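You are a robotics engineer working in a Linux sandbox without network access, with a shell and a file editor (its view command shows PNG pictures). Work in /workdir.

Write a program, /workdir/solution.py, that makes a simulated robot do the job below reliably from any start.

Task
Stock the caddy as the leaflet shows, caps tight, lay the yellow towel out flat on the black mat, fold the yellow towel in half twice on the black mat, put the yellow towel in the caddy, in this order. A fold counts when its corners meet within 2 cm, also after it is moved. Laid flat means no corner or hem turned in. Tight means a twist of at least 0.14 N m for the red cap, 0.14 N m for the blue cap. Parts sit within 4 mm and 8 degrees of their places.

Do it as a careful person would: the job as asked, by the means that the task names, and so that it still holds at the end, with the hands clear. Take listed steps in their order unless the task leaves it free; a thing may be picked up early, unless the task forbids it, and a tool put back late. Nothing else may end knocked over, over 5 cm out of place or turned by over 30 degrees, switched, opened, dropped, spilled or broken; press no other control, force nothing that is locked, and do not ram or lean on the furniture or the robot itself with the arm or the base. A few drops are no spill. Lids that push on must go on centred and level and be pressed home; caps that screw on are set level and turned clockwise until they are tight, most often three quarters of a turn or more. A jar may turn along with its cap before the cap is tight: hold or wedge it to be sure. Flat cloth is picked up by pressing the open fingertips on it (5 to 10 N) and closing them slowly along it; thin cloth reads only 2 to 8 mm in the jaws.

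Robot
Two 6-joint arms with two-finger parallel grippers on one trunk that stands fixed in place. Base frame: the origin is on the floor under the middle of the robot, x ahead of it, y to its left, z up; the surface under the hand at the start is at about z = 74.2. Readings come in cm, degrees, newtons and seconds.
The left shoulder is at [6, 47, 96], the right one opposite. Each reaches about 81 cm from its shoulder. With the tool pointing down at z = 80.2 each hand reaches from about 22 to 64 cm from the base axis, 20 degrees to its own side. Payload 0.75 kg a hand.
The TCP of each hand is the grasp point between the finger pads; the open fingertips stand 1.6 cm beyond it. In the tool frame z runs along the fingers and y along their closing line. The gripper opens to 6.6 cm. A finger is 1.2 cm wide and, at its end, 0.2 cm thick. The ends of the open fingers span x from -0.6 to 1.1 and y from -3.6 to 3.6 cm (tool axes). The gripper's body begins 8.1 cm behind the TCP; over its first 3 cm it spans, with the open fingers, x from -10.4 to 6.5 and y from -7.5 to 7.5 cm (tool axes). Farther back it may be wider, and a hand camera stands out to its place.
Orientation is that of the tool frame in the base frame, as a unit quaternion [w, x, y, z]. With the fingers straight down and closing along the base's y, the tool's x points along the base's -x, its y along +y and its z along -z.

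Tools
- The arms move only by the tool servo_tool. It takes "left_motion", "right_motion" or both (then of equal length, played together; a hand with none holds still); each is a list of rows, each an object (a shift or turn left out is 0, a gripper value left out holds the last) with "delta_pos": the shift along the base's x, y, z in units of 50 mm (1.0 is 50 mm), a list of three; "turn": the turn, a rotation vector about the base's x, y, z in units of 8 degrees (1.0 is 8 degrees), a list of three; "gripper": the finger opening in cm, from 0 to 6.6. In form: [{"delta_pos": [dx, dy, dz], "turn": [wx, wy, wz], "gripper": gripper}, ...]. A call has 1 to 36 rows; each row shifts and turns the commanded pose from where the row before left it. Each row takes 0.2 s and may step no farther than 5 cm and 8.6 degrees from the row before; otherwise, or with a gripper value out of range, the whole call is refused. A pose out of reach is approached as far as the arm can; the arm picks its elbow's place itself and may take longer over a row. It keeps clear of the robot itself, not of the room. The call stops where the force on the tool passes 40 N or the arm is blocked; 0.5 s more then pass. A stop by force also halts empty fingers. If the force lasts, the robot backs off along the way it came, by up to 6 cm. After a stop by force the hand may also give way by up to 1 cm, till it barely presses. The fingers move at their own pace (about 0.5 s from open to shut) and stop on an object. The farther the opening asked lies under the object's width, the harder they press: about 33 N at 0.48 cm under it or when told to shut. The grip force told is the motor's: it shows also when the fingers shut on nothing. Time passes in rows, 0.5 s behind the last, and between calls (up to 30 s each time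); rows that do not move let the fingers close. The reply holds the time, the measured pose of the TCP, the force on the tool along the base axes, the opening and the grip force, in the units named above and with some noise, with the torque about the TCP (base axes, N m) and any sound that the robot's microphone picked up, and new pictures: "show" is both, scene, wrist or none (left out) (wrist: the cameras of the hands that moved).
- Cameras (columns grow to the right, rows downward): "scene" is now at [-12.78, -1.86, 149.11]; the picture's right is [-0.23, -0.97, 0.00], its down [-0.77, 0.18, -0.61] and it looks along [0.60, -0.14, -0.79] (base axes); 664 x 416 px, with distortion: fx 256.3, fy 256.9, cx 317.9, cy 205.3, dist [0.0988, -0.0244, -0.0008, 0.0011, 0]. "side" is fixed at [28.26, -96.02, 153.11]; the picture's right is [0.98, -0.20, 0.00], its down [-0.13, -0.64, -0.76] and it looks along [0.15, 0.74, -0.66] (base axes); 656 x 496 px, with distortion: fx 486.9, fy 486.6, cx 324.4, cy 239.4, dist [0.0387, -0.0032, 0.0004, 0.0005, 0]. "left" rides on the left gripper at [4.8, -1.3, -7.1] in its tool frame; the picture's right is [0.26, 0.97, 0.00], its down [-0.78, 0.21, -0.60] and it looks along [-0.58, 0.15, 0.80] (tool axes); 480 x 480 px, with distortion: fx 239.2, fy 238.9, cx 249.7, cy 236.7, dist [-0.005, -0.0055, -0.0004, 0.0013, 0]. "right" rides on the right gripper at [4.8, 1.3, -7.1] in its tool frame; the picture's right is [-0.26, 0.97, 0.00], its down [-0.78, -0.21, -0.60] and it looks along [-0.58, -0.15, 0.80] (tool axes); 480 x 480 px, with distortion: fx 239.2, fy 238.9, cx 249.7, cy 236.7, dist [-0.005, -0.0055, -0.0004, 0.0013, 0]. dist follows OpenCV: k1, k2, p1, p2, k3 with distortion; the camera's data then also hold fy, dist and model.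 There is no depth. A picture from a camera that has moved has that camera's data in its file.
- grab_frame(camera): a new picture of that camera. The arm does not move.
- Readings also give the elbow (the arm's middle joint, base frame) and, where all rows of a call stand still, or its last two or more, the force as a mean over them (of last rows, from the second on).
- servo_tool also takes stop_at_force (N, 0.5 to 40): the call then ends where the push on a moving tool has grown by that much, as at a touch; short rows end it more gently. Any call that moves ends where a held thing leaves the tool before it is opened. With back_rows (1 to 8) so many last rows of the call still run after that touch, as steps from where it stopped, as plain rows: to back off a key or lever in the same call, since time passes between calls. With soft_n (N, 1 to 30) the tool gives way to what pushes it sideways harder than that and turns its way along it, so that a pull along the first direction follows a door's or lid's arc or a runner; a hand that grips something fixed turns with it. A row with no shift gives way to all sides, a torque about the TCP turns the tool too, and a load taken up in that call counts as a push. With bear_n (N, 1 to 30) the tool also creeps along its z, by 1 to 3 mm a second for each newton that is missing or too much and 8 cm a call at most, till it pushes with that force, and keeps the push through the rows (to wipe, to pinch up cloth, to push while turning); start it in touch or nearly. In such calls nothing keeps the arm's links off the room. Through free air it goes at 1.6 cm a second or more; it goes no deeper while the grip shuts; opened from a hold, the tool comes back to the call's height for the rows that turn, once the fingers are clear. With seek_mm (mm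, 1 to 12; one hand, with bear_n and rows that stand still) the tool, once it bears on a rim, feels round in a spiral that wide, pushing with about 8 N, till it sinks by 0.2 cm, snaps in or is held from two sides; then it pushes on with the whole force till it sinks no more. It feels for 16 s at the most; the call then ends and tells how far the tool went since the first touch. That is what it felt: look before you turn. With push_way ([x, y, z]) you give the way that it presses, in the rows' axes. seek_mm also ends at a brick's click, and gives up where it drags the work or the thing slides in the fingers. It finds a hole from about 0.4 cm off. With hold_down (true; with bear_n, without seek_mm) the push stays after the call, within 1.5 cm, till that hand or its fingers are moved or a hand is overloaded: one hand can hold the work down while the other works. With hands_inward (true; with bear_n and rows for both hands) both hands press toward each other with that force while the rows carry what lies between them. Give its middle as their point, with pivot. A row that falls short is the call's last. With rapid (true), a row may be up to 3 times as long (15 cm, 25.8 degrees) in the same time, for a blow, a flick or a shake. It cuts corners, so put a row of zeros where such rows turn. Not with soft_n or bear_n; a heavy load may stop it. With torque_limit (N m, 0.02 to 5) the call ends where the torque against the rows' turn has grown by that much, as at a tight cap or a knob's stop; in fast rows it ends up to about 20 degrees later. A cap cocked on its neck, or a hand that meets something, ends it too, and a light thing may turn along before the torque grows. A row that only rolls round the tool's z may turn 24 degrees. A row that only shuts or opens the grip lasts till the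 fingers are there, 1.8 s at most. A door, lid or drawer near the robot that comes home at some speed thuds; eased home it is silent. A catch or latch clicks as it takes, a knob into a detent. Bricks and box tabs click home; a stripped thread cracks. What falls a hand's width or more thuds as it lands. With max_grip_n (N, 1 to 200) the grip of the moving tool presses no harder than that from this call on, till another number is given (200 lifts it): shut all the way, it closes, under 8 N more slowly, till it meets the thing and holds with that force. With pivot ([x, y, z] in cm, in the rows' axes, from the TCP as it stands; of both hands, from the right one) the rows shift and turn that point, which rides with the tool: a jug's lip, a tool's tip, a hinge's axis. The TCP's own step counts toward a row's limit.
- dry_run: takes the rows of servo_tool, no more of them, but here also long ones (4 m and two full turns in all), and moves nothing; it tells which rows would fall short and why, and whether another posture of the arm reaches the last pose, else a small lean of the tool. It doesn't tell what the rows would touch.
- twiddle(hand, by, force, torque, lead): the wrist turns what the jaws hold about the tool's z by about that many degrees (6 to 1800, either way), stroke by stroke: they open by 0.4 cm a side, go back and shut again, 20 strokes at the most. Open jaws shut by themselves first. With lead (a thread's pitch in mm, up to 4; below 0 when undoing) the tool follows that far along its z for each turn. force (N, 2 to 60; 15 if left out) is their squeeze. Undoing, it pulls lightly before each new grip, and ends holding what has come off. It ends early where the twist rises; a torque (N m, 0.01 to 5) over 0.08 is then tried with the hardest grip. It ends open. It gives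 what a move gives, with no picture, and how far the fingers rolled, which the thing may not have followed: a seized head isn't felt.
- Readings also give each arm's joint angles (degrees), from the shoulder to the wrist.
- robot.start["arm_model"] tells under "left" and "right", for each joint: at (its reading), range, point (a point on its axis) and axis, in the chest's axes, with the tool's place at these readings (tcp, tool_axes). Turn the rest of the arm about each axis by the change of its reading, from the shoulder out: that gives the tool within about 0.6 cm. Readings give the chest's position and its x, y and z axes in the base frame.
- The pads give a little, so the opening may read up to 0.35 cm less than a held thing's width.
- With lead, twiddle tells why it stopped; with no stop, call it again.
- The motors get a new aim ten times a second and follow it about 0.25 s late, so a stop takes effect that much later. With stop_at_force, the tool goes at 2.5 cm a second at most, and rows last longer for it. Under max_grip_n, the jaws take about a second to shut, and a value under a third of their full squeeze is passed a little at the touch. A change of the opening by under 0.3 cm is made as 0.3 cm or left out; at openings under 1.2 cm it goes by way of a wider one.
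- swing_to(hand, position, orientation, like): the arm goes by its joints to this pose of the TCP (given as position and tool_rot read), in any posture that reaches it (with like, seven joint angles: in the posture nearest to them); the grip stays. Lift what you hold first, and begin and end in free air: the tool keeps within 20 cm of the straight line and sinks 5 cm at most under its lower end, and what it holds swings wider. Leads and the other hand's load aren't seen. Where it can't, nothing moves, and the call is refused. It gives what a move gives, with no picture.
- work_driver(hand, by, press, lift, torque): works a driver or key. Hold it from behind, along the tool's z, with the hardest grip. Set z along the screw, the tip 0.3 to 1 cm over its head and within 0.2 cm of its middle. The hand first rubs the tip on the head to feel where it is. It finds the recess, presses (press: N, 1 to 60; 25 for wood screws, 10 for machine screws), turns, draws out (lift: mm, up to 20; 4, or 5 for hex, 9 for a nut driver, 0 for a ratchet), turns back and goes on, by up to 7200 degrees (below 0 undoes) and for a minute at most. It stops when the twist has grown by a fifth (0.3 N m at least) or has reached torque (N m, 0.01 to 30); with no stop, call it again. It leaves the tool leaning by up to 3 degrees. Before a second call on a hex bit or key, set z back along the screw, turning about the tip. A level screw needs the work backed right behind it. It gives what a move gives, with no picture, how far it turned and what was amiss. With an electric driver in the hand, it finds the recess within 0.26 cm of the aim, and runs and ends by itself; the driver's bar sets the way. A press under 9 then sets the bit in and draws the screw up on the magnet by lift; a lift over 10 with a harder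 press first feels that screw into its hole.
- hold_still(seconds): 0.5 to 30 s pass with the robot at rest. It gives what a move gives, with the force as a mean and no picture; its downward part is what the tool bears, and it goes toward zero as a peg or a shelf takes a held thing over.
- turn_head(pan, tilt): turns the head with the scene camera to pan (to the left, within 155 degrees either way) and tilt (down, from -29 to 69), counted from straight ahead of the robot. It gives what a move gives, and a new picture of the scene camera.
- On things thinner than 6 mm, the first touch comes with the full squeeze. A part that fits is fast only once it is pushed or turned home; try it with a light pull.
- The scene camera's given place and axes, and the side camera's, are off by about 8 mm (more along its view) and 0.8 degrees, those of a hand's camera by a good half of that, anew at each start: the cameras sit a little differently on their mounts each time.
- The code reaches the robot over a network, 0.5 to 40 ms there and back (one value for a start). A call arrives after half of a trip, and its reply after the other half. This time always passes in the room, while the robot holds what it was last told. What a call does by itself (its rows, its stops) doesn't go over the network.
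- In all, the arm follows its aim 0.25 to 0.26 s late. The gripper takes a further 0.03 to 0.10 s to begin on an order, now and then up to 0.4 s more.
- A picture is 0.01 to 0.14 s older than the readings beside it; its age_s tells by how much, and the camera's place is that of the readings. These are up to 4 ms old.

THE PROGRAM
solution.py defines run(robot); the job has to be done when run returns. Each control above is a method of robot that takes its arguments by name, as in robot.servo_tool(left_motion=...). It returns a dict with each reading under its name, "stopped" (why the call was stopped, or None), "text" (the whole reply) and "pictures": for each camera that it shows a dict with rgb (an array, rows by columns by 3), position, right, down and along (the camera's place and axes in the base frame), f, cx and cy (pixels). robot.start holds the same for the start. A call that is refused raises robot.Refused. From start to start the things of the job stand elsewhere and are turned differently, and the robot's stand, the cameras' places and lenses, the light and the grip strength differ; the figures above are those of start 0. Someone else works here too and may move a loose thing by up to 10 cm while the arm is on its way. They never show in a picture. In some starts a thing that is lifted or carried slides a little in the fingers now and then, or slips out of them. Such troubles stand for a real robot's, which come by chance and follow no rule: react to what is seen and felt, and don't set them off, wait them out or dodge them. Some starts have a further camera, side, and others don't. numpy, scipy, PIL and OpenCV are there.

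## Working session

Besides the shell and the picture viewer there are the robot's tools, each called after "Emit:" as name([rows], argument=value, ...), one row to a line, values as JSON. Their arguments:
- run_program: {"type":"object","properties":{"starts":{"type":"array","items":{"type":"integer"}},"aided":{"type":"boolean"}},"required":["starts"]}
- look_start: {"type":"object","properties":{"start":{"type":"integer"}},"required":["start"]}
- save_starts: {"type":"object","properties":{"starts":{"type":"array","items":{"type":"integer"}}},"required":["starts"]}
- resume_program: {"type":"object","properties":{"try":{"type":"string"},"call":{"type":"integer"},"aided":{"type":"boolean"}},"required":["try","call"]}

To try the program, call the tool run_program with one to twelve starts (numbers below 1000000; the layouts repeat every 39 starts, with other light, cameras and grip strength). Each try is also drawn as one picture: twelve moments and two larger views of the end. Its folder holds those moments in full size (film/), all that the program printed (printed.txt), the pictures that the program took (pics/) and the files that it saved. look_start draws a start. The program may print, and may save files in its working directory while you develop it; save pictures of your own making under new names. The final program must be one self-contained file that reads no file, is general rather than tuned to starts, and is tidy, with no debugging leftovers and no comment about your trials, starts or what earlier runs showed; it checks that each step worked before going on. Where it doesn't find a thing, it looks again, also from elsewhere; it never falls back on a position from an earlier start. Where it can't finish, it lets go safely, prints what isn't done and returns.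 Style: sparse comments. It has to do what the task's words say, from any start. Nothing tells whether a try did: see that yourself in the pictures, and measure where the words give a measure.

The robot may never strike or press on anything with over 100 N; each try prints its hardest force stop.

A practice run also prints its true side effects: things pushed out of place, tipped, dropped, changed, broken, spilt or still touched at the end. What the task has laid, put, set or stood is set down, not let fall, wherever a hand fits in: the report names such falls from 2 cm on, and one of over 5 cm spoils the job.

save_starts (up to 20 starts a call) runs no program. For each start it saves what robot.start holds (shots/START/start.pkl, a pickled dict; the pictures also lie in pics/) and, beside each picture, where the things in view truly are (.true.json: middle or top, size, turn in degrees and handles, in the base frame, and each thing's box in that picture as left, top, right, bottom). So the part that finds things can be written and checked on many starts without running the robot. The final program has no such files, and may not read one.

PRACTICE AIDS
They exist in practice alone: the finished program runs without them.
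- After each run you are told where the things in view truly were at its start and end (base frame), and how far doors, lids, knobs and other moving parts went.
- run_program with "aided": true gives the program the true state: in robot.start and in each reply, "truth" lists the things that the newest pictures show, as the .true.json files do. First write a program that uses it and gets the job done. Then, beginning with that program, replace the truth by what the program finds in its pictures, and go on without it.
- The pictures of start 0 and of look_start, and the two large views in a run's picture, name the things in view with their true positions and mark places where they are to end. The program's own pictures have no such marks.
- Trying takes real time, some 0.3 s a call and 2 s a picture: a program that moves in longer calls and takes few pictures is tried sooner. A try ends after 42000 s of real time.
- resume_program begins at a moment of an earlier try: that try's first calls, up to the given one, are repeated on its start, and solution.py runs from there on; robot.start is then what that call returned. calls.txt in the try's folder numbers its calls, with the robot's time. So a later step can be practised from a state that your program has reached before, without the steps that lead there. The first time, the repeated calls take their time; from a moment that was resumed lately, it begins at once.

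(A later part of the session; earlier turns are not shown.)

```bash
cd /workdir; cat src/10_base.py src/30_rig.py src/90_main.py
```

```text
"""Stocks the caddy, then lays out, folds and stows the towel. Centimetres, degrees, newtons."""
import math
from collections import namedtuple

import cv2
import numpy as np
from scipy.ndimage import map_coordinates
from scipy.optimize import least_squares
from scipy.spatial.transform import Rotation

TABLE, MAT_TOP, CADDY_TOP, CADDY_FLOOR = 74.0, 74.2, 77.65, 74.4
MAT_SIZE = (42.0, 44.0)
RING_INNER, RING_OUTER, RING_SPACING, RINGS_TO_BAY = 2.514, 3.175, 11.58, 14.47
BOTTLE_RADIUS, NECK_RADIUS, MOUTH_RADIUS = 2.4, 1.7, 1.45
BOTTLE_HEIGHT, SHOULDER_HEIGHT, LABEL_HEIGHT = 8.6, 6.3, 5.85
CAP_RADIUS, CAP_HEIGHT = 2.1, 1.6
COLOURS = ("red", "blue")

UPPER_ARM, FOREARM, HAND, UPPER_ARM_BEND = 30.58, 30.0, 19.97, 11.25
FULL_REACH, WIDE_OPEN = 79.0, 6.6
JOINT_SLACK = np.array([0.15, 0.9, 0.6, 0.0, 0.3, 0.1])
UP = np.array([0.0, 0.0, 1.0])
DOWN = [0, 0, -1]
TIP = np.array([0.3, 0.0, 1.6])
# One finger's outline as its camera sees it: tool frame, y counted from the pad.
FINGER = np.array([[1.264, 1.41, -1.0], [0.827, 0.016, 1.6], [-0.211, 0.0, 1.6], [-1.109, 0.24, -1.0]])


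class Failure(Exception):
    """A step did not work."""


# ---------------------------------------------------------------- geometry

def vec(*values):
    return np.array(values, float)


def norm(v):
    return float(np.linalg.norm(v))


def unit(v):
    return np.asarray(v, float) / max(norm(v), 1e-9)


def at_height(point, z):
    return vec(point[0], point[1], z)


def span(a, b):
    return math.hypot(a[0] - b[0], a[1] - b[1])


def heading(angle):
    return vec(math.cos(math.radians(angle)), math.sin(math.radians(angle)), 0)


def bearing(v):
    return math.degrees(math.atan2(v[1], v[0]))


def wrap(angle, period=360.0):
    return (angle + period / 2) % period - period / 2


def rot(x, y, z):
    return Rotation.from_rotvec([x, y, z], degrees=True).as_matrix()


def rotvec(matrix):
    return Rotation.from_matrix(matrix).as_rotvec(degrees=True)


def ramp(value, low, high):
    return np.clip((value - low) / (high - low), 0, 1)


def tool(yaw, lean=0.0):
    """Fingers down, their tips swung out by `lean` toward `yaw`; they close across that way."""
    return rot(0, 0, yaw) @ rot(0, -lean, 0) @ np.diag([-1.0, 1.0, -1.0])


def circle(radius, z=0.0, count=48):
    a = np.linspace(0, 2 * np.pi, count, endpoint=False)
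    return np.column_stack([radius * np.cos(a), radius * np.sin(a), np.full(count, z)])


def line(a, b, count, margin=0.04):
    return np.asarray(a, float) + np.subtract(b, a) * np.linspace(margin, 1 - margin, count)[:, None]


class Pose(namedtuple("Pose", "p R")):
    def at(self, local):
        return self.p + np.asarray(local) @ self.R.T

    def local(self, point):
        return (np.asarray(point) - self.p) @ self.R

    def carry(self, other):
        return Pose(self.at(other.p), self.R @ other.R)

    def relative(self, other):
        return Pose(self.local(other.p), self.R.T @ other.R)

    def shifted(self, shift):
        return Pose(self.p + shift, self.R)

    def raised(self, rise):
        return self.shifted(rise * UP)

    def nudged(self, change):
        return Pose(self.p + change[:3], rot(*change[3:]) @ self.R)

    def to(self, other):
        return np.r_[other.p - self.p, rotvec(other.R @ self.R.T)]


def placing(local, point, R):
    """The pose with axes R that brings its own point `local` to `point`."""
    return Pose(point - R @ local, R)


def upright(point, yaw=0.0):
    return Pose(np.asarray(point, float), rot(0, 0, yaw))


# ---------------------------------------------------------------- the robot

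def camera_pose(picture):
    axes = np.column_stack([picture["right"], picture["down"], picture["along"]])
    return Pose(vec(*picture["position"]), Rotation.from_matrix(axes).as_matrix())


class Arm:
    """`read` and `aim` are poses as the motors count them; all others are true poses."""

    def __init__(self, name, side):
        self.name, self.side, self.shoulder = name, side, vec(6, 47 * side, 96)
        self.offsets, self.drift = np.zeros(6), np.zeros(6)
        self.mount = self.cast = self.read = self.aim = self.width = None
        self.parked = Pose(vec(22, 54 * side, 106), tool(15 * side))

    def joints(self, pose):
        wrist = pose.p - HAND * pose.R[:, 2] - self.shoulder
        d = min(norm(wrist), UPPER_ARM + FOREARM - 1e-6)
        inner = math.degrees(math.acos((UPPER_ARM ** 2 + d * d - FOREARM ** 2) / (2 * UPPER_ARM * d)))
        bend = math.degrees(math.acos((d * d - UPPER_ARM ** 2 - FOREARM ** 2) / (2 * UPPER_ARM * FOREARM)))
        upper = math.degrees(math.atan2(math.hypot(*wrist[:2]), wrist[2])) - inner
        hand = (rot(0, 0, bearing(wrist)) @ rot(0, upper + bend, 0)).T @ pose.R
        roll, pitch = bearing(hand[:, 2]), math.degrees(math.acos(np.clip(hand[2, 2], -1, 1)))
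        if abs(roll) > 90:
            roll, pitch = wrap(roll + 180), -pitch
        twist = bearing(((rot(0, 0, roll) @ rot(0, pitch, 0)).T @ hand)[:, 0])
        return vec(bearing(wrist), upper - UPPER_ARM_BEND, bend + UPPER_ARM_BEND, roll, pitch, twist)

    def forward(self, q):
        upper, fore = (rot(0, 0, q[0]) @ rot(0, angle, 0) for angle in (q[1] + UPPER_ARM_BEND, q[1] + q[2]))
        R = fore @ rot(0, 0, q[3]) @ rot(0, q[4], 0) @ rot(0, 0, q[5])
        return Pose(self.shoulder + UPPER_ARM * upper[:, 2] + FOREARM * fore[:, 2] + HAND * R[:, 2], R)

    @property
    def pose(self):
        return self.forward(self.joints(self.read) + self.offsets)

    def reaches(self, pose):
        q = self.joints(pose)
        return -95 < q[1] < 66 and 32 < q[2] < 165 and 12 < q[4] < 120 and abs(q[5]) < 165

    def outward(self, point):
        return bearing(point - self.shoulder)

    def facing(self, point, lean=0.0, turn=0.0, local=0 * TIP, slant=0 * UP, toward=None):
        """The pose with `local` at `point` and the least lean, from `lean` on, that is in reach."""
        way = self.outward(point)
        for angle in np.arange(lean, 100, 2.0):
            tilt = slant + angle * heading(way if toward is None else toward)
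            pose = placing(local, point, rot(*np.cross(tilt, UP)) @ tool(way + turn))
            if self.reaches(pose):
                return pose
        raise Failure(f"the {self.name} hand can't reach that far")

    def standing(self, point, yaw, least=-24, into=0.0, dip=0.0):
        """The pose with both fingertips at `point` that faces as nearly `yaw` as the reach allows, and its cost.

        It is tilted by `dip`, so that the finger toward the bearing `into` stands higher than the other."""
        options = [(abs(wrap(turn, 180)) + 0.8 * abs(lean - 6) + 20 * (abs(turn) > 90), turn, lean)
                   for turn in range(-180, 180, 10) for lean in range(least, 37, 3)
                   if abs(wrap(yaw + turn - self.outward(point))) < 140]
        for cost, turn, lean in sorted(options):
            pose = placing(TIP, point, rot(*dip * heading(into - 90)) @ tool(yaw + turn, lean))
            if self.reaches(pose) and self.reaches(pose.raised(7)):
                return pose, cost
        return None, math.inf


class Rig:
    def __init__(self, robot):
        self.robot = robot
        self.arms = self.left, self.right = Arm("left", 1), Arm("right", -1)
        self.scene_error, self.scene_cast = np.zeros(6), None
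        self.note(robot.start)
        for arm in self.arms:
            arm.aim = arm.read

    def note(self, reply):
        for arm in self.arms:
            w, x, y, z = reply[arm.name + "_tool_rot"]
            arm.read = Pose(vec(*reply[arm.name + "_position"]), Rotation.from_quat([x, y, z, w]).as_matrix())
            arm.width = reply[arm.name + "_grip_width"]
        return reply

    def play(self, rows, **options):
        count = len(next(iter(rows.values())))
        for first in range(0, count, 36):
            motions = {arm.name + "_motion": rows[arm][first:first + 36] for arm in rows}
            reply = self.note(self.robot.servo_tool(**motions, **options))
            LOG[-1]["aim"] = {arm.name: tuple(arm.aim) for arm in self.arms}  #dbg
            if reply["stopped"]:
                break
        for arm in rows:
            if reply["stopped"]:
                arm.aim = arm.read
            elif "bear_n" in options:
                arm.aim = Pose(at_height(arm.aim.p, arm.read.p[2]), arm.aim.R)
        return reply

    def command(self, paths, step=4.5, grip=None, **options):
        """Takes the arms, in step with each other, through poses as the motors count them."""
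        rows = {arm: [] for arm in paths}
        for goals in zip(*paths.values()):
            legs = [(goal.p - arm.aim.p, rotvec(goal.R @ arm.aim.R.T)) for arm, goal in zip(paths, goals)]
            sweep = 24.0 if options.get("rapid") else 8.4
            count = max(max(1, math.ceil(norm(shift) / step), math.ceil(norm(turn) / sweep)) for shift, turn in legs)
            for arm, goal, (shift, turn) in zip(paths, goals, legs):
                row = {"delta_pos": (shift / count / 5).tolist(), "turn": (turn / count / 8).tolist()}
                if grip is not None:
                    row["gripper"] = grip
                rows[arm] += [row] * count
                way = arm.joints(goal) - arm.joints(arm.aim)
                arm.aim, arm.drift = goal, np.clip(arm.drift + way / (JOINT_SLACK + 0.01), -1, 1)
        reply = self.play(rows, **options)
        if reply["stopped"] and not {"bear_n", "torque_limit", "stop_at_force"} & set(options):
            raise Failure(reply["stopped"])
        return reply

    def move(self, paths, **options):
        return self.command({arm: [arm.forward(arm.joints(pose) - arm.offsets) for pose in path]
                             for arm, path in paths.items()}, **options)

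    def steer(self, goals, **options):
        """Moves each joint by what is left of its way, and by its slack where it turns round."""
        aims = {}
        for arm, goal in goals.items():
            way = arm.joints(goal) - arm.offsets - arm.joints(arm.read)
            slack = JOINT_SLACK * (np.sign(way) - arm.drift) * 0.6 * (abs(way) > 0.15)
            aims[arm] = [arm.forward(arm.joints(arm.aim) + way + slack)]
        return self.command(aims, **options)

    def descend(self, goals, *rises):
        for rise in rises:
            if rise == rises[-1] or any(arm.pose.p[2] > goal.p[2] + rise + 0.2 for arm, goal in goals.items()):
                self.steer({arm: goal.raised(rise) for arm, goal in goals.items()}, step=2.0)

    def settle(self, goals, tolerance, tries=3):
        for _ in range(tries):
            if max(norm(goal.p - arm.pose.p) for arm, goal in goals.items()) > tolerance:
                self.steer(goals)

    def travel(self, goals, height, **options):
        """Up, across at no less than `height`, and down."""
        paths = {}
        for arm, goal in goals.items():
            start, end = (pose.raised(max(height - pose.p[2], 0)) for pose in (arm.pose, goal))
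            start, end = (pose if arm.reaches(pose) else arm.facing(pose.p) for pose in (start, end))
            middle = Pose((start.p + end.p) / 2, arm.forward((arm.joints(start) + arm.joints(end)) / 2).R)
            paths[arm] = [start, middle, end, goal, goal]
        self.move(paths, **options)
        for arm in goals:
            arm.aim = arm.aim.nudged(0.5 * arm.aim.to(arm.read))

    def jaws(self, arms, *widths, **options):
        return self.play({arm: [{"gripper": float(width)} for width in widths] for arm in arms}, **options)

    def press(self, arms, force, rows, **options):
        return self.play({arm: [{"delta_pos": [0, 0, 0]}] * rows for arm in arms}, bear_n=force, push_way=DOWN, **options)

    def park(self, *arms, **options):
        goals = {arm: arm.parked for arm in arms if norm(arm.pose.p - arm.parked.p) > 4}
        if goals:
            self.travel(goals, 96, **options)

    def picture(self, camera):
        return self.robot.grab_frame(camera=camera)["pictures"][camera]

    def look(self, arm, hide_fingers=True):
        view = View(self.picture(arm.name), arm.pose.carry(arm.mount), arm.cast)
        if hide_fingers:
            view.hide_fingers(arm.pose, arm.width)
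        return view

    def overview(self):
        picture = self.picture("scene")
        return View(picture, camera_pose(picture).nudged(self.scene_error), self.scene_cast)

    def search(self, find, name):
        """Looks over the worktop from the head, then from the hands, till find(view) gives something."""
        self.park(*self.arms)
        found = find(self.overview())
        for arm, y in ((self.left, 30), (self.left, 8), (self.right, -18), (self.right, -48)):
            if found is None:
                self.travel({arm: arm.facing(vec(40, y, 106))}, 96)
                found = find(self.look(arm))
                self.park(arm)
        if found is None:
            raise Failure(f"the {name} is not in sight")
        return found

    def calibrate(self):
        """Finds the mat, and from its edges how far the joints and the cameras are off."""
        self.move({arm: [arm.pose.raised(8), arm.parked] for arm in self.arms}, grip=WIDE_OPEN)
        for pan, tilt in ((-25, 40), (15, 40), (-6, 48))[::-1]:
            picture = self.note(self.robot.turn_head(pan=pan, tilt=tilt))["pictures"]["scene"]
            self.scene_cast = colour_cast(picture["rgb"])
            scene = View(picture, camera_pose(picture), self.scene_cast)
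            mat = spot_mat(scene)
            if mat:
                break
        else:
            raise Failure("the black mat is not in sight")
        shots = [shot for arm in self.arms for shot in self.shots_of_mat(arm, mat)]

        def model(x):
            placed = upright(mat.p + vec(x[0], x[1], 0), x[2])
            edges = mat_edges(scene, placed, scene.pose.nudged(x[3:9]))
            for arm, q, view in shots:
                offsets = x[9:15] if arm is self.left else x[15:21]
                edges += mat_edges(view, placed, arm.forward(q + offsets).carry(arm.mount))
            return edges

        spread = [2, 2, 1.5] + [0.9] * 6 + [0.7, 1, 1, 1.5, 1.5, 4] * 2
        x, quality = fit_edges(model, spread, (40, 30, 20, 12, 7, 4, 3))
        note("cal", x, quality, mat.p + vec(x[0], x[1], 0) - truth("black mat", "top"))  #dbg
        self.scene_error, self.left.offsets, self.right.offsets = x[3:9], x[9:15], x[15:21]
        return upright(mat.p + vec(x[0], x[1], 0), x[2])

    def shots_of_mat(self, arm, mat):
        taken = []
        for swing, turn, z in ((-8, 20, 101), (10, -20, 95), (0, 0, 90)):
            way = heading(arm.outward(mat.p) + swing * arm.side)
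            point = at_height(arm.shoulder + way * min(span(mat.p, arm.shoulder) - 8, 50), z)
            self.travel({arm: arm.facing(point, -8, turn * arm.side)}, 96)
            taken.append((arm.read, self.picture(arm.name)))
        self.park(arm)
        read, picture = taken[0]
        rgb = np.mean([shot["rgb"] for _, shot in taken], 0).astype(np.uint8)
        arm.cast = colour_cast(np.vstack([shot["rgb"] for _, shot in taken]))
        arm.mount = fit_mount(View({**picture, "rgb": rgb}, read.relative(camera_pose(picture)), arm.cast), arm.width)
        note("mount", arm.name, arm.mount.p)  #dbg
        shots = []
        for read, picture in taken:
            view = View(picture, read.carry(arm.mount), arm.cast)
            view.hide_fingers(read, arm.width)
            shots.append((arm, arm.joints(read), view))
        return shots


def run(robot):
    rig = Rig(robot)
    mat = rig.calibrate()
    choose(rig)  #dbg
    stocker = Stocker(rig, mat)
    stocker.stock()
    folder = Folder(rig, mat, sum(stocker.wells.values()) / 2 - vec(RINGS_TO_BAY, 0, 0))
    folder.stow(*folder.fold_twice(*folder.flatten()))
```

```bash
cd /workdir; cat src/20_vision.py
```

```text
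# ---------------------------------------------------------------- pictures

def colour_cast(rgb):
    """The camera's tint, taken from the dark grey things in a picture."""
    pixels = cv2.blur(rgb, (3, 3)).reshape(-1, 3)[::5].astype(np.float32)
    tint = np.log(pixels + 4)
    tint -= tint.mean(1, keepdims=True)
    tint = tint[(pixels.mean(1) > 20) & (pixels.mean(1) < 100)]
    cast = np.zeros(3, np.float32)
    for tolerance in (0.2, 0.1, 0.06):
        cast = np.median(tint[abs(tint - cast).max(1) < tolerance], 0)
    return cast


class View:
    """A picture, the pose of its camera, and maps of how much each pixel is of each colour."""

    def __init__(self, picture, pose, cast):
        self.pose = pose
        self.K = np.array([[picture["f"], 0, picture["cx"]],
                           [0, picture.get("fy", picture["f"]), picture["cy"]], [0, 0, 1.0]])
        self.dist = np.array(picture.get("dist", [0.0] * 5), float)
        rgb = cv2.GaussianBlur(picture["rgb"].astype(np.float32), (0, 0), 0.7)
        self.rgb = rgb = (rgb + 4) / np.exp(cast)
        self.clear = np.ones(rgb.shape[:2], np.float32)
        r, g, b = rgb[..., 0], rgb[..., 1], rgb[..., 2]
        warm, cool, light = np.log(r / g), np.log(b / g), rgb.mean(2)
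        self.share = {
            "green": ramp(np.minimum(-0.55 * warm, -cool), 0.04, 0.11),
            "yellow": ramp(-cool, 0.3, 0.55) * ramp(warm, -0.2, -0.05) * ramp(warm, 0.65, 0.45),
            "red": ramp(warm, 0.2, 0.45) * ramp(cool, -0.55, -0.35),
            "blue": ramp(cool, 0.12, 0.28),
        }
        plain = 1 - np.minimum(sum(self.share.values()), 1)
        self.share["white"] = plain * ramp(light, 105, 140)
        self.share["dark"] = plain - self.share["white"]
        self.field = {"light": light, "white": rgb.min(2), "red": r - (g + b) / 2, "blue": b - (r + g) / 2,
                      "yellow": (r + g) / 2 - b, "not green": (r + b) / 2 - g, "shade": -light}

    def project(self, points, pose=None):
        c = (pose or self.pose).local(np.atleast_2d(points))
        depth = np.maximum(c[..., 2], 1e-3)
        x, y = c[..., 0] / depth, c[..., 1] / depth
        k1, k2, p1, p2, k3 = self.dist
        r2 = np.minimum(x * x + y * y, 3.0)
        scale = 1 + r2 * (k1 + r2 * (k2 + r2 * k3))
        u = x * scale + 2 * p1 * x * y + p2 * (r2 + 2 * x * x)
        v = y * scale + p1 * (r2 + 2 * y * y) + 2 * p2 * x * y
        return np.stack([u * self.K[0, 0] + self.K[0, 2], v * self.K[1, 1] + self.K[1, 2]], -1)

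    def rays(self, pixels):
        flat = cv2.undistortPointsIter(np.asarray(pixels, float).reshape(-1, 1, 2), self.K, self.dist,
                                       None, None, (3, 30, 1e-8)).reshape(-1, 2)
        return np.column_stack([flat, np.ones(len(flat))]) @ self.pose.R.T

    def on_plane(self, pixels, z):
        rays = self.rays(pixels)
        return self.pose.p + rays * ((z - self.pose.p[2]) / rays[:, 2])[:, None]

    def hide(self, points, margin):
        mask = np.zeros(self.clear.shape, np.uint8)
        pixels = np.clip(self.project(points), -4000, 4000).astype(np.int32)
        cv2.fillConvexPoly(mask, cv2.convexHull(pixels), 1)
        self.clear[cv2.dilate(mask, np.ones((2 * margin + 1,) * 2)) > 0] = 0

    def hide_fingers(self, hand, width):
        back = FINGER[[1, 2]] + 2.75 * (FINGER[[0, 3]] - FINGER[[1, 2]])
        for side in (1, -1):
            self.hide(hand.at((np.vstack([FINGER, back]) + vec(0, width / 2, 0)) * vec(1, side, 1)), 4)


class Chart:
    """A grid on the table, onto which pictures are laid as if seen from above."""

    def __init__(self, low, high, cell):
        self.low, self.cell = vec(*low[:2]), cell
        axes = [np.arange(low[i], high[i], cell) for i in (0, 1)]
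        self.xy = np.stack(np.meshgrid(*axes, indexing="ij"), -1)

    def lay(self, view, image, z):
        points = np.dstack([self.xy, np.full(self.xy.shape[:2], z)])
        pixels = np.clip(view.project(points), -9, 9999).astype(np.float32)
        return cv2.remap((image * view.clear).astype(np.float32), pixels, None, cv2.INTER_LINEAR)

    def mean(self, image, outer, inner=-1.0):
        reach = int(outer / self.cell) + 1
        radius = np.hypot(*np.mgrid[-reach:reach + 1, -reach:reach + 1]) * self.cell
        kernel = ((radius <= outer) & (radius > inner)).astype(np.float32)
        return cv2.filter2D(image, -1, kernel / kernel.sum(), borderType=cv2.BORDER_CONSTANT)

    def peak(self, score):
        index = np.unravel_index(score.argmax(), score.shape)
        return self.xy[index], float(score[index])

    def distance(self, point):
        return np.linalg.norm(self.xy - point[:2], axis=2)


WORKTOP = Chart((14, -88), (72, 58), 0.4)


# ---------------------------------------------------------------- fitting outlines to edges

def outline(view, field, points, pose=None):
    """An edge with `field` high on its left, as (view, field, pixels, outward normals)."""
    pixels = view.project(points, pose)
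    along = np.gradient(pixels, axis=0)
    along /= np.linalg.norm(along, axis=1, keepdims=True) + 1e-9
    return view, field, pixels, np.column_stack([-along[:, 1], along[:, 0]])


def silhouette(view, field, points, count=60):
    pixels, normals = view.project(points), circle(1, count=count)[:, :2]
    return view, field, pixels[(pixels @ normals.T).argmax(0)], normals


def edge_hits(view, field, pixels, normals, reach):
    steps = np.arange(-reach, reach + 0.01, 0.5)
    probes = pixels[:, None] + normals[:, None] * steps[None, :, None]
    where = [probes[..., 1], probes[..., 0]]
    fall = -np.gradient(map_coordinates(view.field[field], where, order=1, mode="nearest"), axis=1)
    clear = map_coordinates(view.clear, where, order=0) > 0
    fall[~clear] = 0
    rows, best = np.arange(len(pixels)), np.clip(fall.argmax(1), 1, len(steps) - 2)
    before, top, after = (fall[rows, best + k] for k in (-1, 0, 1))
    offset = steps[best] + 0.5 * np.clip(0.5 * (before - after) / (before - 2 * top + after - 1e-9), -1, 1)
    return pixels + normals * offset[:, None], top > 1.2, clear[:, len(steps) // 2]


def fit_edges(model, spread, reaches):
    """Finds the parameters, near zero, at which model(parameters) lies on the pictures' edges.

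    Also returns the share of the visible outline that found its edge."""
    spread = np.array(spread, float)
    x = np.zeros(len(spread))
    for reach in reaches:
        edges = model(x)
        normals = np.vstack([edge[3] for edge in edges])
        hits, found, visible = map(np.concatenate, zip(*(edge_hits(*edge, reach) for edge in edges)))
        scale = max(reach / 6, 0.4)

        def misses(trial):
            return ((np.vstack([edge[2] for edge in model(trial)]) - hits) * normals).sum(1)[found]

        for _ in range(4):
            miss = misses(x)
            slopes = np.column_stack([misses(x + step) - miss for step in np.diag(spread * 0.01)]) / 0.01
            weighted = slopes.T / (scale ** 2 + miss ** 2) * 0.2
            x = x - spread * np.linalg.solve(weighted @ slopes + np.eye(len(x)), weighted @ miss + x / spread)
    return x, float((abs(misses(x)) < 1.3).sum() / max(visible.sum(), 20))


def fit_mount(view, width):
    """Where a hand's camera truly sits, from the fingers in its picture (view in the tool frame)."""
    def model(shift):
        camera, edges = view.pose.shifted(start + shift), []
        for side in (1, -1):
            corners = ((FINGER + vec(0, width / 2, 0)) * vec(1, side, 1))[::side]
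            for a, b, count in zip(corners, corners[1:], (14, 5, 14)):
                edges.append(outline(view, "shade", line(a, b, count, 1.1 / count), camera))
        return edges

    light = np.log(cv2.GaussianBlur(view.field["light"], (0, 0), 1.3) + 10)
    slope = np.dstack([cv2.Sobel(light, cv2.CV_32F, 1, 0), cv2.Sobel(light, cv2.CV_32F, 0, 1)])
    shifts = np.mgrid[-36:37:2, -36:37:2].reshape(2, -1).T
    start, options = np.zeros(3), []
    for depth in np.arange(-1.8, 1.81, 0.2):
        edges = model(view.pose.R[:, 2] * depth)
        pixels, normals = (np.vstack([edge[k] for edge in edges]) for k in (2, 3))
        q = np.clip(np.round(pixels + shifts[:, None]).astype(int), 0, vec(*light.shape[::-1]).astype(int) - 1)
        score = np.clip((slope[q[..., 1], q[..., 0]] * normals).sum(2), -0.6, 0.6).sum(1)
        across = -shifts[score.argmax()] / view.K[0, 0] * (9.3 - depth)
        options.append((score.max(), view.pose.R @ vec(*across, depth)))
    start = max(options, key=lambda option: option[0])[1]
    return view.pose.shifted(start + fit_edges(model, [0.5] * 3, (7, 5, 3, 2.5))[0])


# ---------------------------------------------------------------- finding the rigid things

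def spot_mat(view):
    chart = Chart((10, -75), (100, 40), 0.5)
    green, dark = (chart.lay(view, view.share[k], MAT_TOP) for k in ("green", "dark"))
    rows, columns = (int(side / chart.cell) for side in MAT_SIZE)

    def box(image, grow):
        size = (columns + grow, rows + grow)
        return cv2.boxFilter(image, -1, size, normalize=False, borderType=cv2.BORDER_CONSTANT)

    rim = 8 * (rows + columns)
    place, score = chart.peak((box(green, 8) - box(green, 0)) / rim + (box(dark - green, 0) - box(dark - green, -8)) / rim)
    return upright(at_height(place, MAT_TOP)) if score > 0.6 else None


def mat_edges(view, mat, camera):
    corners = mat.at(np.array([[-1, -1, 0], [1, -1, 0], [1, 1, 0], [-1, 1, 0]]) * vec(*MAT_SIZE, 0) / 2)
    return [outline(view, "not green", line(corners[k - 1], corners[k], 40), camera) for k in range(4)]


def spot_wells(view, chart=WORKTOP):
    scores = {}
    for colour in COLOURS:
        paint = chart.lay(view, view.share[colour], CADDY_TOP)
        scores[colour] = chart.mean(paint, RING_OUTER, RING_INNER) - chart.mean(paint, 1.8) - chart.mean(paint, 4.8, 3.9)
    pairs = []
    for first, second in (COLOURS, COLOURS[::-1]):
        one, score = chart.peak(scores[first])
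        other, more = chart.peak(scores[second] * (abs(chart.distance(one) - RING_SPACING) < 1.2))
        pairs.append((min(score, more), {first: at_height(one, CADDY_TOP), second: at_height(other, CADDY_TOP)}))
    score, wells = max(pairs, key=lambda pair: pair[0])
    return wells if score > 0.2 else None


def fit_well(view, colour, guess, reaches=(12, 7, 4, 2.5)):
    def model(shift):
        return [outline(view, colour, guess + shift + circle(RING_OUTER)),
                outline(view, colour, guess + shift + circle(RING_INNER)[::-1])]

    shift, quality = fit_edges(model, (0.8, 0.8, 0.3), reaches)
    return guess + shift, quality


def cap_scores(view, chart, colour):
    paint = chart.lay(view, view.share[colour], TABLE + 0.6 * CAP_HEIGHT)
    white = chart.lay(view, view.share["white"], TABLE + 0.6 * CAP_HEIGHT)
    return chart.mean(paint, 1.9) - chart.mean(paint, 4.0, 3.1) - 0.7 * chart.mean(white, 3.0)


def bottle_scores(view, chart, colour):
    white, paint = view.share["white"], view.share[colour]
    other = view.share[COLOURS[1 - COLOURS.index(colour)]]
    shoulder = chart.lay(view, white, TABLE + SHOULDER_HEIGHT + 0.5)
    top = chart.mean(shoulder, 2.2, 1.2) - chart.mean(shoulder, 4.6, 3.4)
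    body = chart.mean(chart.lay(view, white + paint, TABLE + 2.0), 2.2)
    label = chart.mean(chart.lay(view, paint - other, TABLE + 2.5), 2.8)
    return np.minimum(top + 0.15, body) * ramp(label, -0.03, 0.05)


def part_edges(view, part, foot, facing=None):
    """`facing` is the bearing, in the part's own frame, of the side on which its label shows."""
    if part.kind == "cap":
        points = np.vstack([circle(CAP_RADIUS, z, 120) for z in (0, CAP_HEIGHT)])
        return [silhouette(view, part.colour, foot.at(points))]
    profile = ((BOTTLE_RADIUS, 0.2), (BOTTLE_RADIUS, SHOULDER_HEIGHT), (NECK_RADIUS, BOTTLE_HEIGHT))
    edges = [silhouette(view, "white", foot.at(np.vstack([circle(r, z, 120) for r, z in profile]))),
             outline(view, "shade", foot.at(circle(MOUTH_RADIUS, BOTTLE_HEIGHT)))]
    if facing is not None:
        band = [BOTTLE_RADIUS * heading(facing + a) + LABEL_HEIGHT * UP for a in np.linspace(40, -40, 24)]
        edges.append(outline(view, part.colour, foot.at(band)))
    return edges


def fit_part(view, part, guess, spread=(0.8, 0.8, 0.3, 0.05, 0.05), reach=0.8):
    """The pose of a part's foot, from its outline. `spread`: shifts and tilts along the guess's axes."""
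    pivot = min(part.height, SHOULDER_HEIGHT) * UP
    camera = guess.local(view.pose.p)
    facing = bearing(camera) if span(camera, pivot) > 3.8 else None

    def foot(x):
        return guess.carry(placing(pivot, pivot + x[:3], rot(x[3], x[4], 0)))

    reaches = [max(view.K[0, 0] / norm(camera - pivot) * reach * k, 2.5) for k in (1, 0.6, 0.35, 0.18, 0.08)]
    x, quality = fit_edges(lambda x: part_edges(view, part, foot(x), facing), spread, reaches)
    return foot(x), quality


class Part:
    def __init__(self, colour, kind):
        self.colour, self.kind, self.name = colour, kind, f"{colour} {kind}"
        self.radius, self.height = (CAP_RADIUS, CAP_HEIGHT) if kind == "cap" else (BOTTLE_RADIUS, BOTTLE_HEIGHT)
        self.place = None
        self.done = False

    def fills(self, arm):
        return abs(arm.width + 0.15 - 2 * self.radius) < 0.55

    def spot(self, view, chart=WORKTOP):
        place, score = chart.peak((cap_scores if self.kind == "cap" else bottle_scores)(view, chart, self.colour))
        self.score = score  #dbg
        return at_height(place, TABLE) if score > 0.5 else None
```

```bash
cd /workdir; cat src/40_parts.py; cat dev/foot.py dev/res.sh dev/e9.py dev/build.sh
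```

```text
# ---------------------------------------------------------------- bottles and caps

GRIP = {"bottle": vec(0.15, 0, 0), "cap": vec(0.0, 0, 0)}
GRIP_HEIGHT = {"bottle": 6.0, "cap": 1.9}
CARRY_HEIGHT = 93.0
TIGHT = 0.27


class Stocker:
    def __init__(self, rig, mat):
        self.rig, self.mat = rig, mat
        self.parts = [Part(colour, kind) for kind in ("bottle", "cap") for colour in COLOURS]
        self.wells = rig.search(spot_wells, "caddy")
        self.mouths, self.cloth, self.load = {}, np.zeros((0, 2)), None

    def survey(self):
        self.rig.park(*self.rig.arms)
        view = self.rig.overview()
        for part in self.parts:
            if not part.done:
                part.place = part.spot(view)
                note("survey", part.name, part.place is None or part.place - foot_of(part), part.score)  #dbg
        self.cloth = WORKTOP.xy[WORKTOP.lay(view, view.share["yellow"], TABLE + 1) > 0.5]

    def clearance(self, point, part):
        gaps = [span(point, other.place) - other.radius for other in self.parts
                if other is not part and other.place is not None]
        return min(gaps + [np.linalg.norm(self.cloth - point[:2], axis=1).min(initial=20) + 1])

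    def grasp_axes(self, arm, part):
        options = []
        for turn in range(-90, 91, 15):
            pose = arm.facing(part.place + GRIP_HEIGHT[part.kind] * UP, 0, turn)
            room = min(self.clearance(pose.at(vec(0, y, 0)), part) for y in (-4.5, 4.5))
            options.append((abs(turn) * (0.01 + abs(pose.R[2, 1])) - min(room, 2.5), pose.R))
        return min(options, key=lambda option: option[0])[1]

    def find_in_hand(self, arm, part, held):
        """The part's pose in the tool frame, and the picture, with the hand and the part hidden."""
        if not part.fills(arm):
            raise Failure(f"the {part.name} is not in the fingers")
        view, spread = self.rig.look(arm, hide_fingers=False), (0.4, 0.15, 0.4, 1, 4)
        guess = arm.pose.carry(held)
        foot, quality = fit_part(view, part, guess, spread, 0.15)
        q0 = quality  #dbg
        if quality < 0.8:
            pivot = GRIP_HEIGHT[part.kind] * UP
            for drop, tilt in ((0, 0), (0.6, 0), (1.2, 0), (0.3, 12), (0.3, -12)):
                slid = guess.carry(placing(pivot, pivot - drop * UP, rot(0, tilt, 0)))
                other, better = fit_part(view, part, slid, spread, 0.5)
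                if better > quality + 0.1:
                    foot, quality = other, better
        note("hand", arm.name, part.name, arm.width, arm.pose.relative(foot).p, rotvec(foot.R.T @ upright(foot.p, bearing(foot.R[:, 0])).R)[:2], q0, quality, "err", foot.p - foot_of(part))  #dbg
        view.hide_fingers(arm.pose, arm.width)
        view.hide(foot.at(np.vstack([circle(part.radius, z) for z in (0, min(part.height, SHOULDER_HEIGHT))])), 3)
        self.load = arm, part, arm.pose.relative(foot)
        return self.load[2], view

    def pick(self, arm, part):
        rig = self.rig
        for _ in range(4):
            R, expected = self.grasp_axes(arm, part), part.place
            above = placing(vec(-2.5, 0, 0), expected + (part.height + 6) * UP, R)
            rig.travel({arm: above if arm.reaches(above) else arm.facing(above.p)}, CARRY_HEIGHT, grip=WIDE_OPEN)
            view = rig.look(arm)
            part.place = part.spot(view, Chart(expected - 13, expected + 13, 0.25))
            if part.place is None:
                raise Failure(f"the {part.name} is not where it was")
            foot, quality = fit_part(view, part, upright(part.place))
            note("above", arm.name, part.name, "coarse", part.place - foot.p, part.score, "err", foot.p - foot_of(part), quality)  #dbg
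            if span(foot.p, expected) > 2.5:
                continue
            rig.descend({arm: placing(GRIP[part.kind], foot.p, R)}, part.height + 2.8)
            foot, quality = fit_part(rig.look(arm), part, upright(foot.p, bearing(R[:, 0])), reach=0.5)
            note("hover", foot.p - foot_of(part), quality)  #dbg
            if quality > 0.55:
                break
        else:
            raise Failure(f"the {part.name} won't stay put")
        grasp = placing(GRIP[part.kind], foot.p + GRIP_HEIGHT[part.kind] * UP, R)
        rig.descend({arm: grasp}, 1.0, 0.0)
        note("grasp", arm.pose.to(grasp))  #dbg
        rig.settle({arm: grasp}, 0.2)
        rig.jaws([arm], 0, max_grip_n=25)
        held = arm.pose.relative(foot)
        held = Pose(held.p * vec(1, 0, 1), held.R)
        rig.move({arm: [grasp.raised(3)]}, step=1.5)
        return self.find_in_hand(arm, part, held)[0]

    def holding(self, arm, held, foot, yaw):
        """The hand's pose that stands the held part upright with its foot at `foot`."""
        R = Rotation.align_vectors([UP], [arm.pose.R @ held.R[:, 2]])[0].as_matrix() @ arm.pose.R
        return placing(held.p, foot, rot(0, 0, yaw - bearing(R[:, 1]) + 90) @ R)

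    def let_go(self, arm, part, rise):
        self.load = None
        self.rig.jaws([arm], 2 * part.radius + 0.6, WIDE_OPEN)
        self.rig.move({arm: [arm.pose.raised(rise)]}, step=2.5)

    def put_down(self, arm, part, held):
        """Stands the held part on a free spot that both hands reach."""
        rig = self.rig
        spots = [vec(x, y, TABLE) for x in range(27, 40) for y in range(-12, 7)]

        def cost(spot):
            margins = vec(*MAT_SIZE) / 2 - abs(self.mat.local(spot)[:2])
            return (max(span(spot, one.shoulder) for one in rig.arms) + 5 * max(7.5 - self.clearance(spot, part), 0)
                    + 50 * (abs(margins[1]) < 3.2 or margins[0] < 4.5))

        spot = min(spots, key=cost)
        if abs(self.mat.local(spot)[1]) < MAT_SIZE[1] / 2:
            spot = at_height(spot, MAT_TOP)
        rig.travel({arm: self.holding(arm, held, spot + 3 * UP, arm.outward(spot))}, CARRY_HEIGHT)
        held = self.find_in_hand(arm, part, held)[0]
        rig.descend({arm: self.holding(arm, held, spot, arm.outward(spot))}, 1.0, -0.1)
        part.place = at_height(arm.pose.carry(held).p, TABLE)
        note("put", arm.pose.carry(held).p - spot)  #dbg
        self.let_go(arm, part, part.height)
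        rig.park(arm)

    def fetch(self, part):
        left, right = self.rig.arms
        if part.place is None:
            part.place = self.rig.search(part.spot, part.name)
        if not right.reaches(Pose(part.place + 9 * UP, tool(right.outward(part.place)))):
            self.put_down(left, part, self.pick(left, part))
        return self.pick(right, part)

    def seat_bottle(self, part, held):
        rig, arm, well = self.rig, self.rig.right, self.wells[part.colour]
        yaw = arm.outward(well)
        rig.travel({arm: self.holding(arm, held, well + 6 * UP, yaw)}, CARRY_HEIGHT)
        held, view = self.find_in_hand(arm, part, held)
        well, quality = fit_well(view, part.colour, well, (20, 12, 7, 4, 2.5))
        note("well", well - well_of(part), quality)  #dbg
        rig.descend({arm: self.holding(arm, held, well, yaw)}, 3.8, 2.2)
        held, view = self.find_in_hand(arm, part, held)
        well, quality = fit_well(view, part.colour, well, (6, 4, 2.5))
        note("well", well - well_of(part), quality, "off", arm.pose.carry(held).p - well, "true", foot_of(part) - well_of(part))  #dbg
        goal = {arm: self.holding(arm, held, well, yaw)}
        rig.descend(goal, 1.1, 0.3, -0.6)
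        note("down", arm.pose.carry(held).p - well)  #dbg
        for seek in (4, 7):
            if well[2] - arm.pose.carry(held).p[2] < 0.35:
                rig.press([arm], 8, 12, seek_mm=seek)
                note("seek", seek, arm.pose.carry(held).p - well)  #dbg
        if well[2] - arm.pose.carry(held).p[2] < 0.35:
            raise Failure(f"the {part.name} doesn't enter its well")
        rig.command({arm: [arm.aim.raised(CADDY_FLOOR - 0.3 - arm.pose.carry(held).p[2])]}, step=0.8)
        foot = arm.pose.carry(self.find_in_hand(arm, part, held)[0]).p
        note("home", foot - well, LOG[-2]["reply"]["right_ft_force"])  #dbg
        if well[2] - foot[2] < 2.4:
            raise Failure(f"the {part.name} doesn't go down its well")
        self.let_go(arm, part, 7)
        foot, quality = fit_part(rig.look(arm), part, upright(foot))
        note("seated", foot.p - well, quality, "true", foot_of(part) - well_of(part), truth(part.colour + " sample bottle", "tilt"))  #dbg
        if quality < 0.4 or span(foot.p, well) > 0.8:
            raise Failure(f"the {part.name} doesn't stand in its well")
        self.wells[part.colour], self.mouths[part.colour] = well, foot.at(BOTTLE_HEIGHT * UP)

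    def screw_cap(self, part, held):
        rig, arm, mouth = self.rig, self.rig.right, self.mouths[part.colour]
        bottle, yaw = Part(part.colour, "bottle"), arm.outward(mouth)
        rig.travel({arm: self.holding(arm, held, mouth + 8 * UP + 2.2 * heading(yaw), yaw)}, CARRY_HEIGHT)
        held, view = self.find_in_hand(arm, part, held)
        foot, quality = fit_part(view, bottle, upright(mouth - BOTTLE_HEIGHT * UP))
        note("mouth", foot.at(BOTTLE_HEIGHT * UP) - mouth, quality)  #dbg
        mouth = foot.at(BOTTLE_HEIGHT * UP)
        goal = {arm: self.holding(arm, held, mouth, yaw)}
        for rise in (2.6, 1.4, 0.4, -0.6):
            rig.descend(goal, rise)
            note("down", rise, arm.pose.carry(held).p - mouth)  #dbg
        rig.press([arm], 6, 4)
        held = self.find_in_hand(arm, part, held)[0]
        note("on", arm.pose.carry(held).p - mouth, "true", foot_of(part) - foot_of(bottle), yaws(part))  #dbg
        if arm.pose.carry(held).p[2] > mouth[2] - 0.15:
            rig.press([arm], 6, 12, seek_mm=3)
            note("seek", arm.pose.carry(held).p - mouth)  #dbg
        if span(arm.pose.carry(held).p, mouth) > 0.7:
            raise Failure(f"the {part.name} doesn't sit on its bottle")
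        self.load, part.done = None, True
        foot = self.tighten(arm, part, held)
        self.let_go(arm, part, 7)
        view = rig.look(arm)
        foot, quality = fit_part(view, part, upright(foot), (0.3, 0.3, 0.3, 3, 3), 0.5)
        well = fit_well(view, part.colour, self.wells[part.colour])[0]
        note("capped", foot.p - well, foot.R[:2, 2], quality, "true", foot_of(part) - foot_of(bottle), foot_of(bottle) - well_of(part), yaws(part))  #dbg
        if quality < 0.4 or span(foot.p, well) > 1.0:
            raise Failure(f"the {part.name} doesn't sit on its bottle")

    def twist(self, arm, held, angle, force):
        """Turns the held cap clockwise while bearing on it; gives the torque, or None after a stop."""
        centre, turn, count = arm.pose.carry(held).p - arm.pose.p, rot(0, 0, -angle), math.ceil(angle / 8.4)
        rows = [{"turn": [0, 0, 0]}] * 2 + [{"turn": [0, 0, -angle / count / 8]}] * count
        arm.aim = Pose(arm.aim.p + centre - turn @ centre, turn @ arm.aim.R)
        reply = self.rig.play({arm: rows}, bear_n=force, push_way=DOWN, pivot=centre.tolist(), hold_down=True)
        note("twist", angle, force, reply[arm.name + "_torque"][2], *np.round(reply[arm.name + "_ft_force"]).astype(int), arm.width, (reply["stopped"] or "")[:50])  #dbg
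        return None if reply["stopped"] else reply[arm.name + "_torque"][2]

    def regrip(self, arm, part, held):
        rig, guess, back = self.rig, arm.pose.carry(held).p, 160 + arm.joints(arm.aim)[5]
        rig.jaws([arm], 6.0)
        rig.command({arm: [Pose(arm.aim.p + UP, rot(0, 0, back * k) @ arm.aim.R) for k in (0.5, 1, 1)]}, rapid=True)
        yaw = bearing(arm.pose.R[:, 1]) - 90
        foot = fit_part(rig.look(arm, False), part, upright(guess, yaw), (0.3, 0.3, 0.3, 2, 2), 0.5)[0]
        goal = {arm: Pose(foot.p + CAP_HEIGHT * UP, tool(yaw))}
        rig.descend(goal, 0.0)
        rig.settle(goal, 0.15)
        rig.jaws([arm], 0)
        note("regrip", foot.p - guess, foot.p[2] - self.wells[part.colour][2], "true", foot_of(part) - foot_of(Part(part.colour, "bottle")), yaws(part))  #dbg
        if not part.fills(arm):
            raise Failure(f"the {part.name} is not in the fingers")
        return arm.pose.relative(foot)

    def tighten(self, arm, part, held):
        """Bearing down wedges the bottle in its well, so that it takes the twist."""
        self.rig.jaws([arm], 0, max_grip_n=200)
        self.twist(arm, held, 150, 6)
        firm = 0
        for force in (15, 15, 15, 19, 19, 22):
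            held, torque = self.regrip(arm, part, held), 0
            while torque is not None and arm.joints(arm.read)[5] < 115:
                torque = self.twist(arm, held, 33 if firm else 50, force)
                firm += torque is not None and torque > TIGHT
                if firm == 2:
                    return arm.pose.carry(held).p
        raise Failure(f"the {part.name} doesn't get tight")

    def recover(self):
        if self.load and self.load[1].fills(self.load[0]):
            self.put_down(*self.load)
        self.load = None
        self.rig.jaws(self.rig.arms, WIDE_OPEN)
        self.survey()

    def stock(self):
        self.survey()
        for part in self.parts:
            for tries_left in (3, 2, 1, 0):
                try:
                    (self.screw_cap if part.kind == "cap" else self.seat_bottle)(part, self.fetch(part))
                    break
                except Failure as failure:
                    note("FAIL", failure)  #dbg
                    self.recover()
                    if part.done or not tries_left:
                        raise
            part.place, part.done = self.wells[part.colour], True
            self.rig.park(self.rig.right)




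# ---- development harness
import pickle, traceback, time as _time
LOG, TRUTH, NOTES = [], {}, []
np.set_printoptions(suppress=True, precision=2, linewidth=200)
def _fmt(a):
    if isinstance(a, (float, np.floating)): return '%.2f' % a
    if isinstance(a, np.ndarray) and a.ndim == 1: return '[' + ' '.join('%.2f' % x for x in a) + ']'
    return str(a).replace('\n', ' ')
def note(*a):
    NOTES.append('%d %s' % (len(LOG) - 1, ' '.join(map(_fmt, a))))
    if ECHO: print(NOTES[-1])
ECHO = False
def truth(name, key):
    return np.array(TRUTH[name][key], float) if name in TRUTH and key in TRUTH[name] else np.full(3, np.nan)
def _tn(part): return part.colour + (' cap' if part.kind == 'cap' else ' sample bottle')
def foot_of(part): return truth(_tn(part), 'centre') - part.height / 2 * UP
def well_of(part): return at_height(truth('black mat', 'top') + vec(7.97, -36.5 + (5.79 if part.colour == 'red' else -5.79), 0), CADDY_TOP)
def yaws(part): return 'yaw cap %s bottle %s tilt %s' % (truth(part.colour + ' cap', 'yaw'), truth(part.colour + ' sample bottle', 'yaw'), truth(part.colour + ' cap', 'tilt'))
OPT = {"irondip": 6, "drag": 11, "c": 0.5, "iron": 0, "hem": 0, "yaw": 20, "rounds": 5, "in2": 1.5, "side": 1}
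def choose(rig):
    rng = np.random.default_rng(int(abs(rig.left.offsets[5]) * 1e6))
    OPT.update(iron=int(rng.integers(2)), hem=int(rng.integers(2)), side=int(rng.choice([1, -1])))
    OPT["yaw"] = 0 if OPT["hem"] else 30
    note("OPT", OPT)
def towel():
    t = TRUTH.get('yellow towel', {})
    return 'open %s top %s own %s' % (t.get('lies_open'), t.get('top_z'), str(t.get('own_corners')).replace(' ', ''))
def report(tag, shape): note('@' + tag, shape.area, towel())
def snap(rig, arm, tag):
    rig.picture(arm.name if arm else 'scene')
    if not arm:
        try: rig.picture('side')
        except Exception: pass
    note('@' + tag, arm.name if arm else '', towel())
class _Tap:
    def __init__(self, robot):
        self._r, self.Refused, self.start = robot, robot.Refused, robot.start
        self._keep('start', {}, robot.start)
    def _keep(self, name, args, reply):
        r = dict(reply); r['pictures'] = {c: {k: v for k, v in p.items() if k != 'rgb'} for c, p in reply.get('pictures', {}).items()}
        LOG.append({'call': name, 'args': args, 'reply': r, 'real': _time.time()})
        for t in reply.get('truth') or []: TRUTH[t['name']] = t
    def __getattr__(self, name):
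        def call(**args):
            reply = getattr(self._r, name)(**args); self._keep(name, args, reply); return reply
        return call
_run = run
def run(robot):
    try:
        _run(_Tap(robot))
    except Exception:
        note('EXC', traceback.format_exc()); print(traceback.format_exc()[-330:])
    finally:
        if not ECHO:
            pickle.dump(LOG, open('log.pkl', 'wb')); open('notes.txt', 'w').write('\n'.join(NOTES) + '\n')
#!/bin/bash
# dev/res.sh CALRUN exp.py : dev build for resume_program; exp.py defines go(rig, mat, folder)
cd /workdir
python3 - "$1" <<'PY' > /tmp/res_head.py
import sys,pickle,os
exec(open('/workdir/dev/lib.py').read())
import io,contextlib
with contextlib.redirect_stdout(io.StringIO()): r=Replay(sys.argv[1])
d=pickle.load(open(r.dir+'/cal.pkl','rb'))
print('CAL_RUN=%r'%sys.argv[1])
print('CAL=%r'%pickle.dumps(d,0))
print('''
def run(robot):
    d=pickle.loads(CAL); rig=Rig(robot); mat=Pose(*d['mat']); rig.scene_error,rig.scene_cast=d['scene']
    for a in rig.arms: a.offsets,m,a.cast=d[a.name]; a.mount=Pose(*m)
    pickle.dump(d,open('cal.pkl','wb'))
    go(rig,mat,Folder(rig,mat,at_height(mat.p+vec(-6.5,-36.5,0),CADDY_TOP)))
''')
PY
cat /tmp/res_head.py $2 > /tmp/res_main.py
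dev/build.sh /tmp/res_main.py
def go(rig, mat, f):
    right = rig.right
    f.fold_once(*f.survey().corners())
    corners, ahead = f.survey().corners()
    note("half", vec(*(span(corners[k - 1], corners[k]) for k in range(4))), ahead, *corners)
    f.fold_again(corners, ahead)
    corners, ahead = f.survey().corners()
    note("quarter", vec(*(span(corners[k - 1], corners[k]) for k in range(4))), ahead, *corners)
    rig.travel({right: right.facing(vec(40, -14, 86))}, 90); snap(rig, right, 'end')
    f.stow(corners, ahead)
#!/bin/bash
# dev/build.sh [main file] -> dev build;  dev/build.sh final -> clean build
cd /workdir
if [ "$1" = final ]; then cat src/[1-9]*.py | grep -v '#dbg' > solution.py
else cat src/[1-8]*.py ${1:-src/90_main.py} dev/foot.py > solution.py; fi
python3 -c "import ast;ast.parse(open('solution.py').read())" && wc -l solution.py
```

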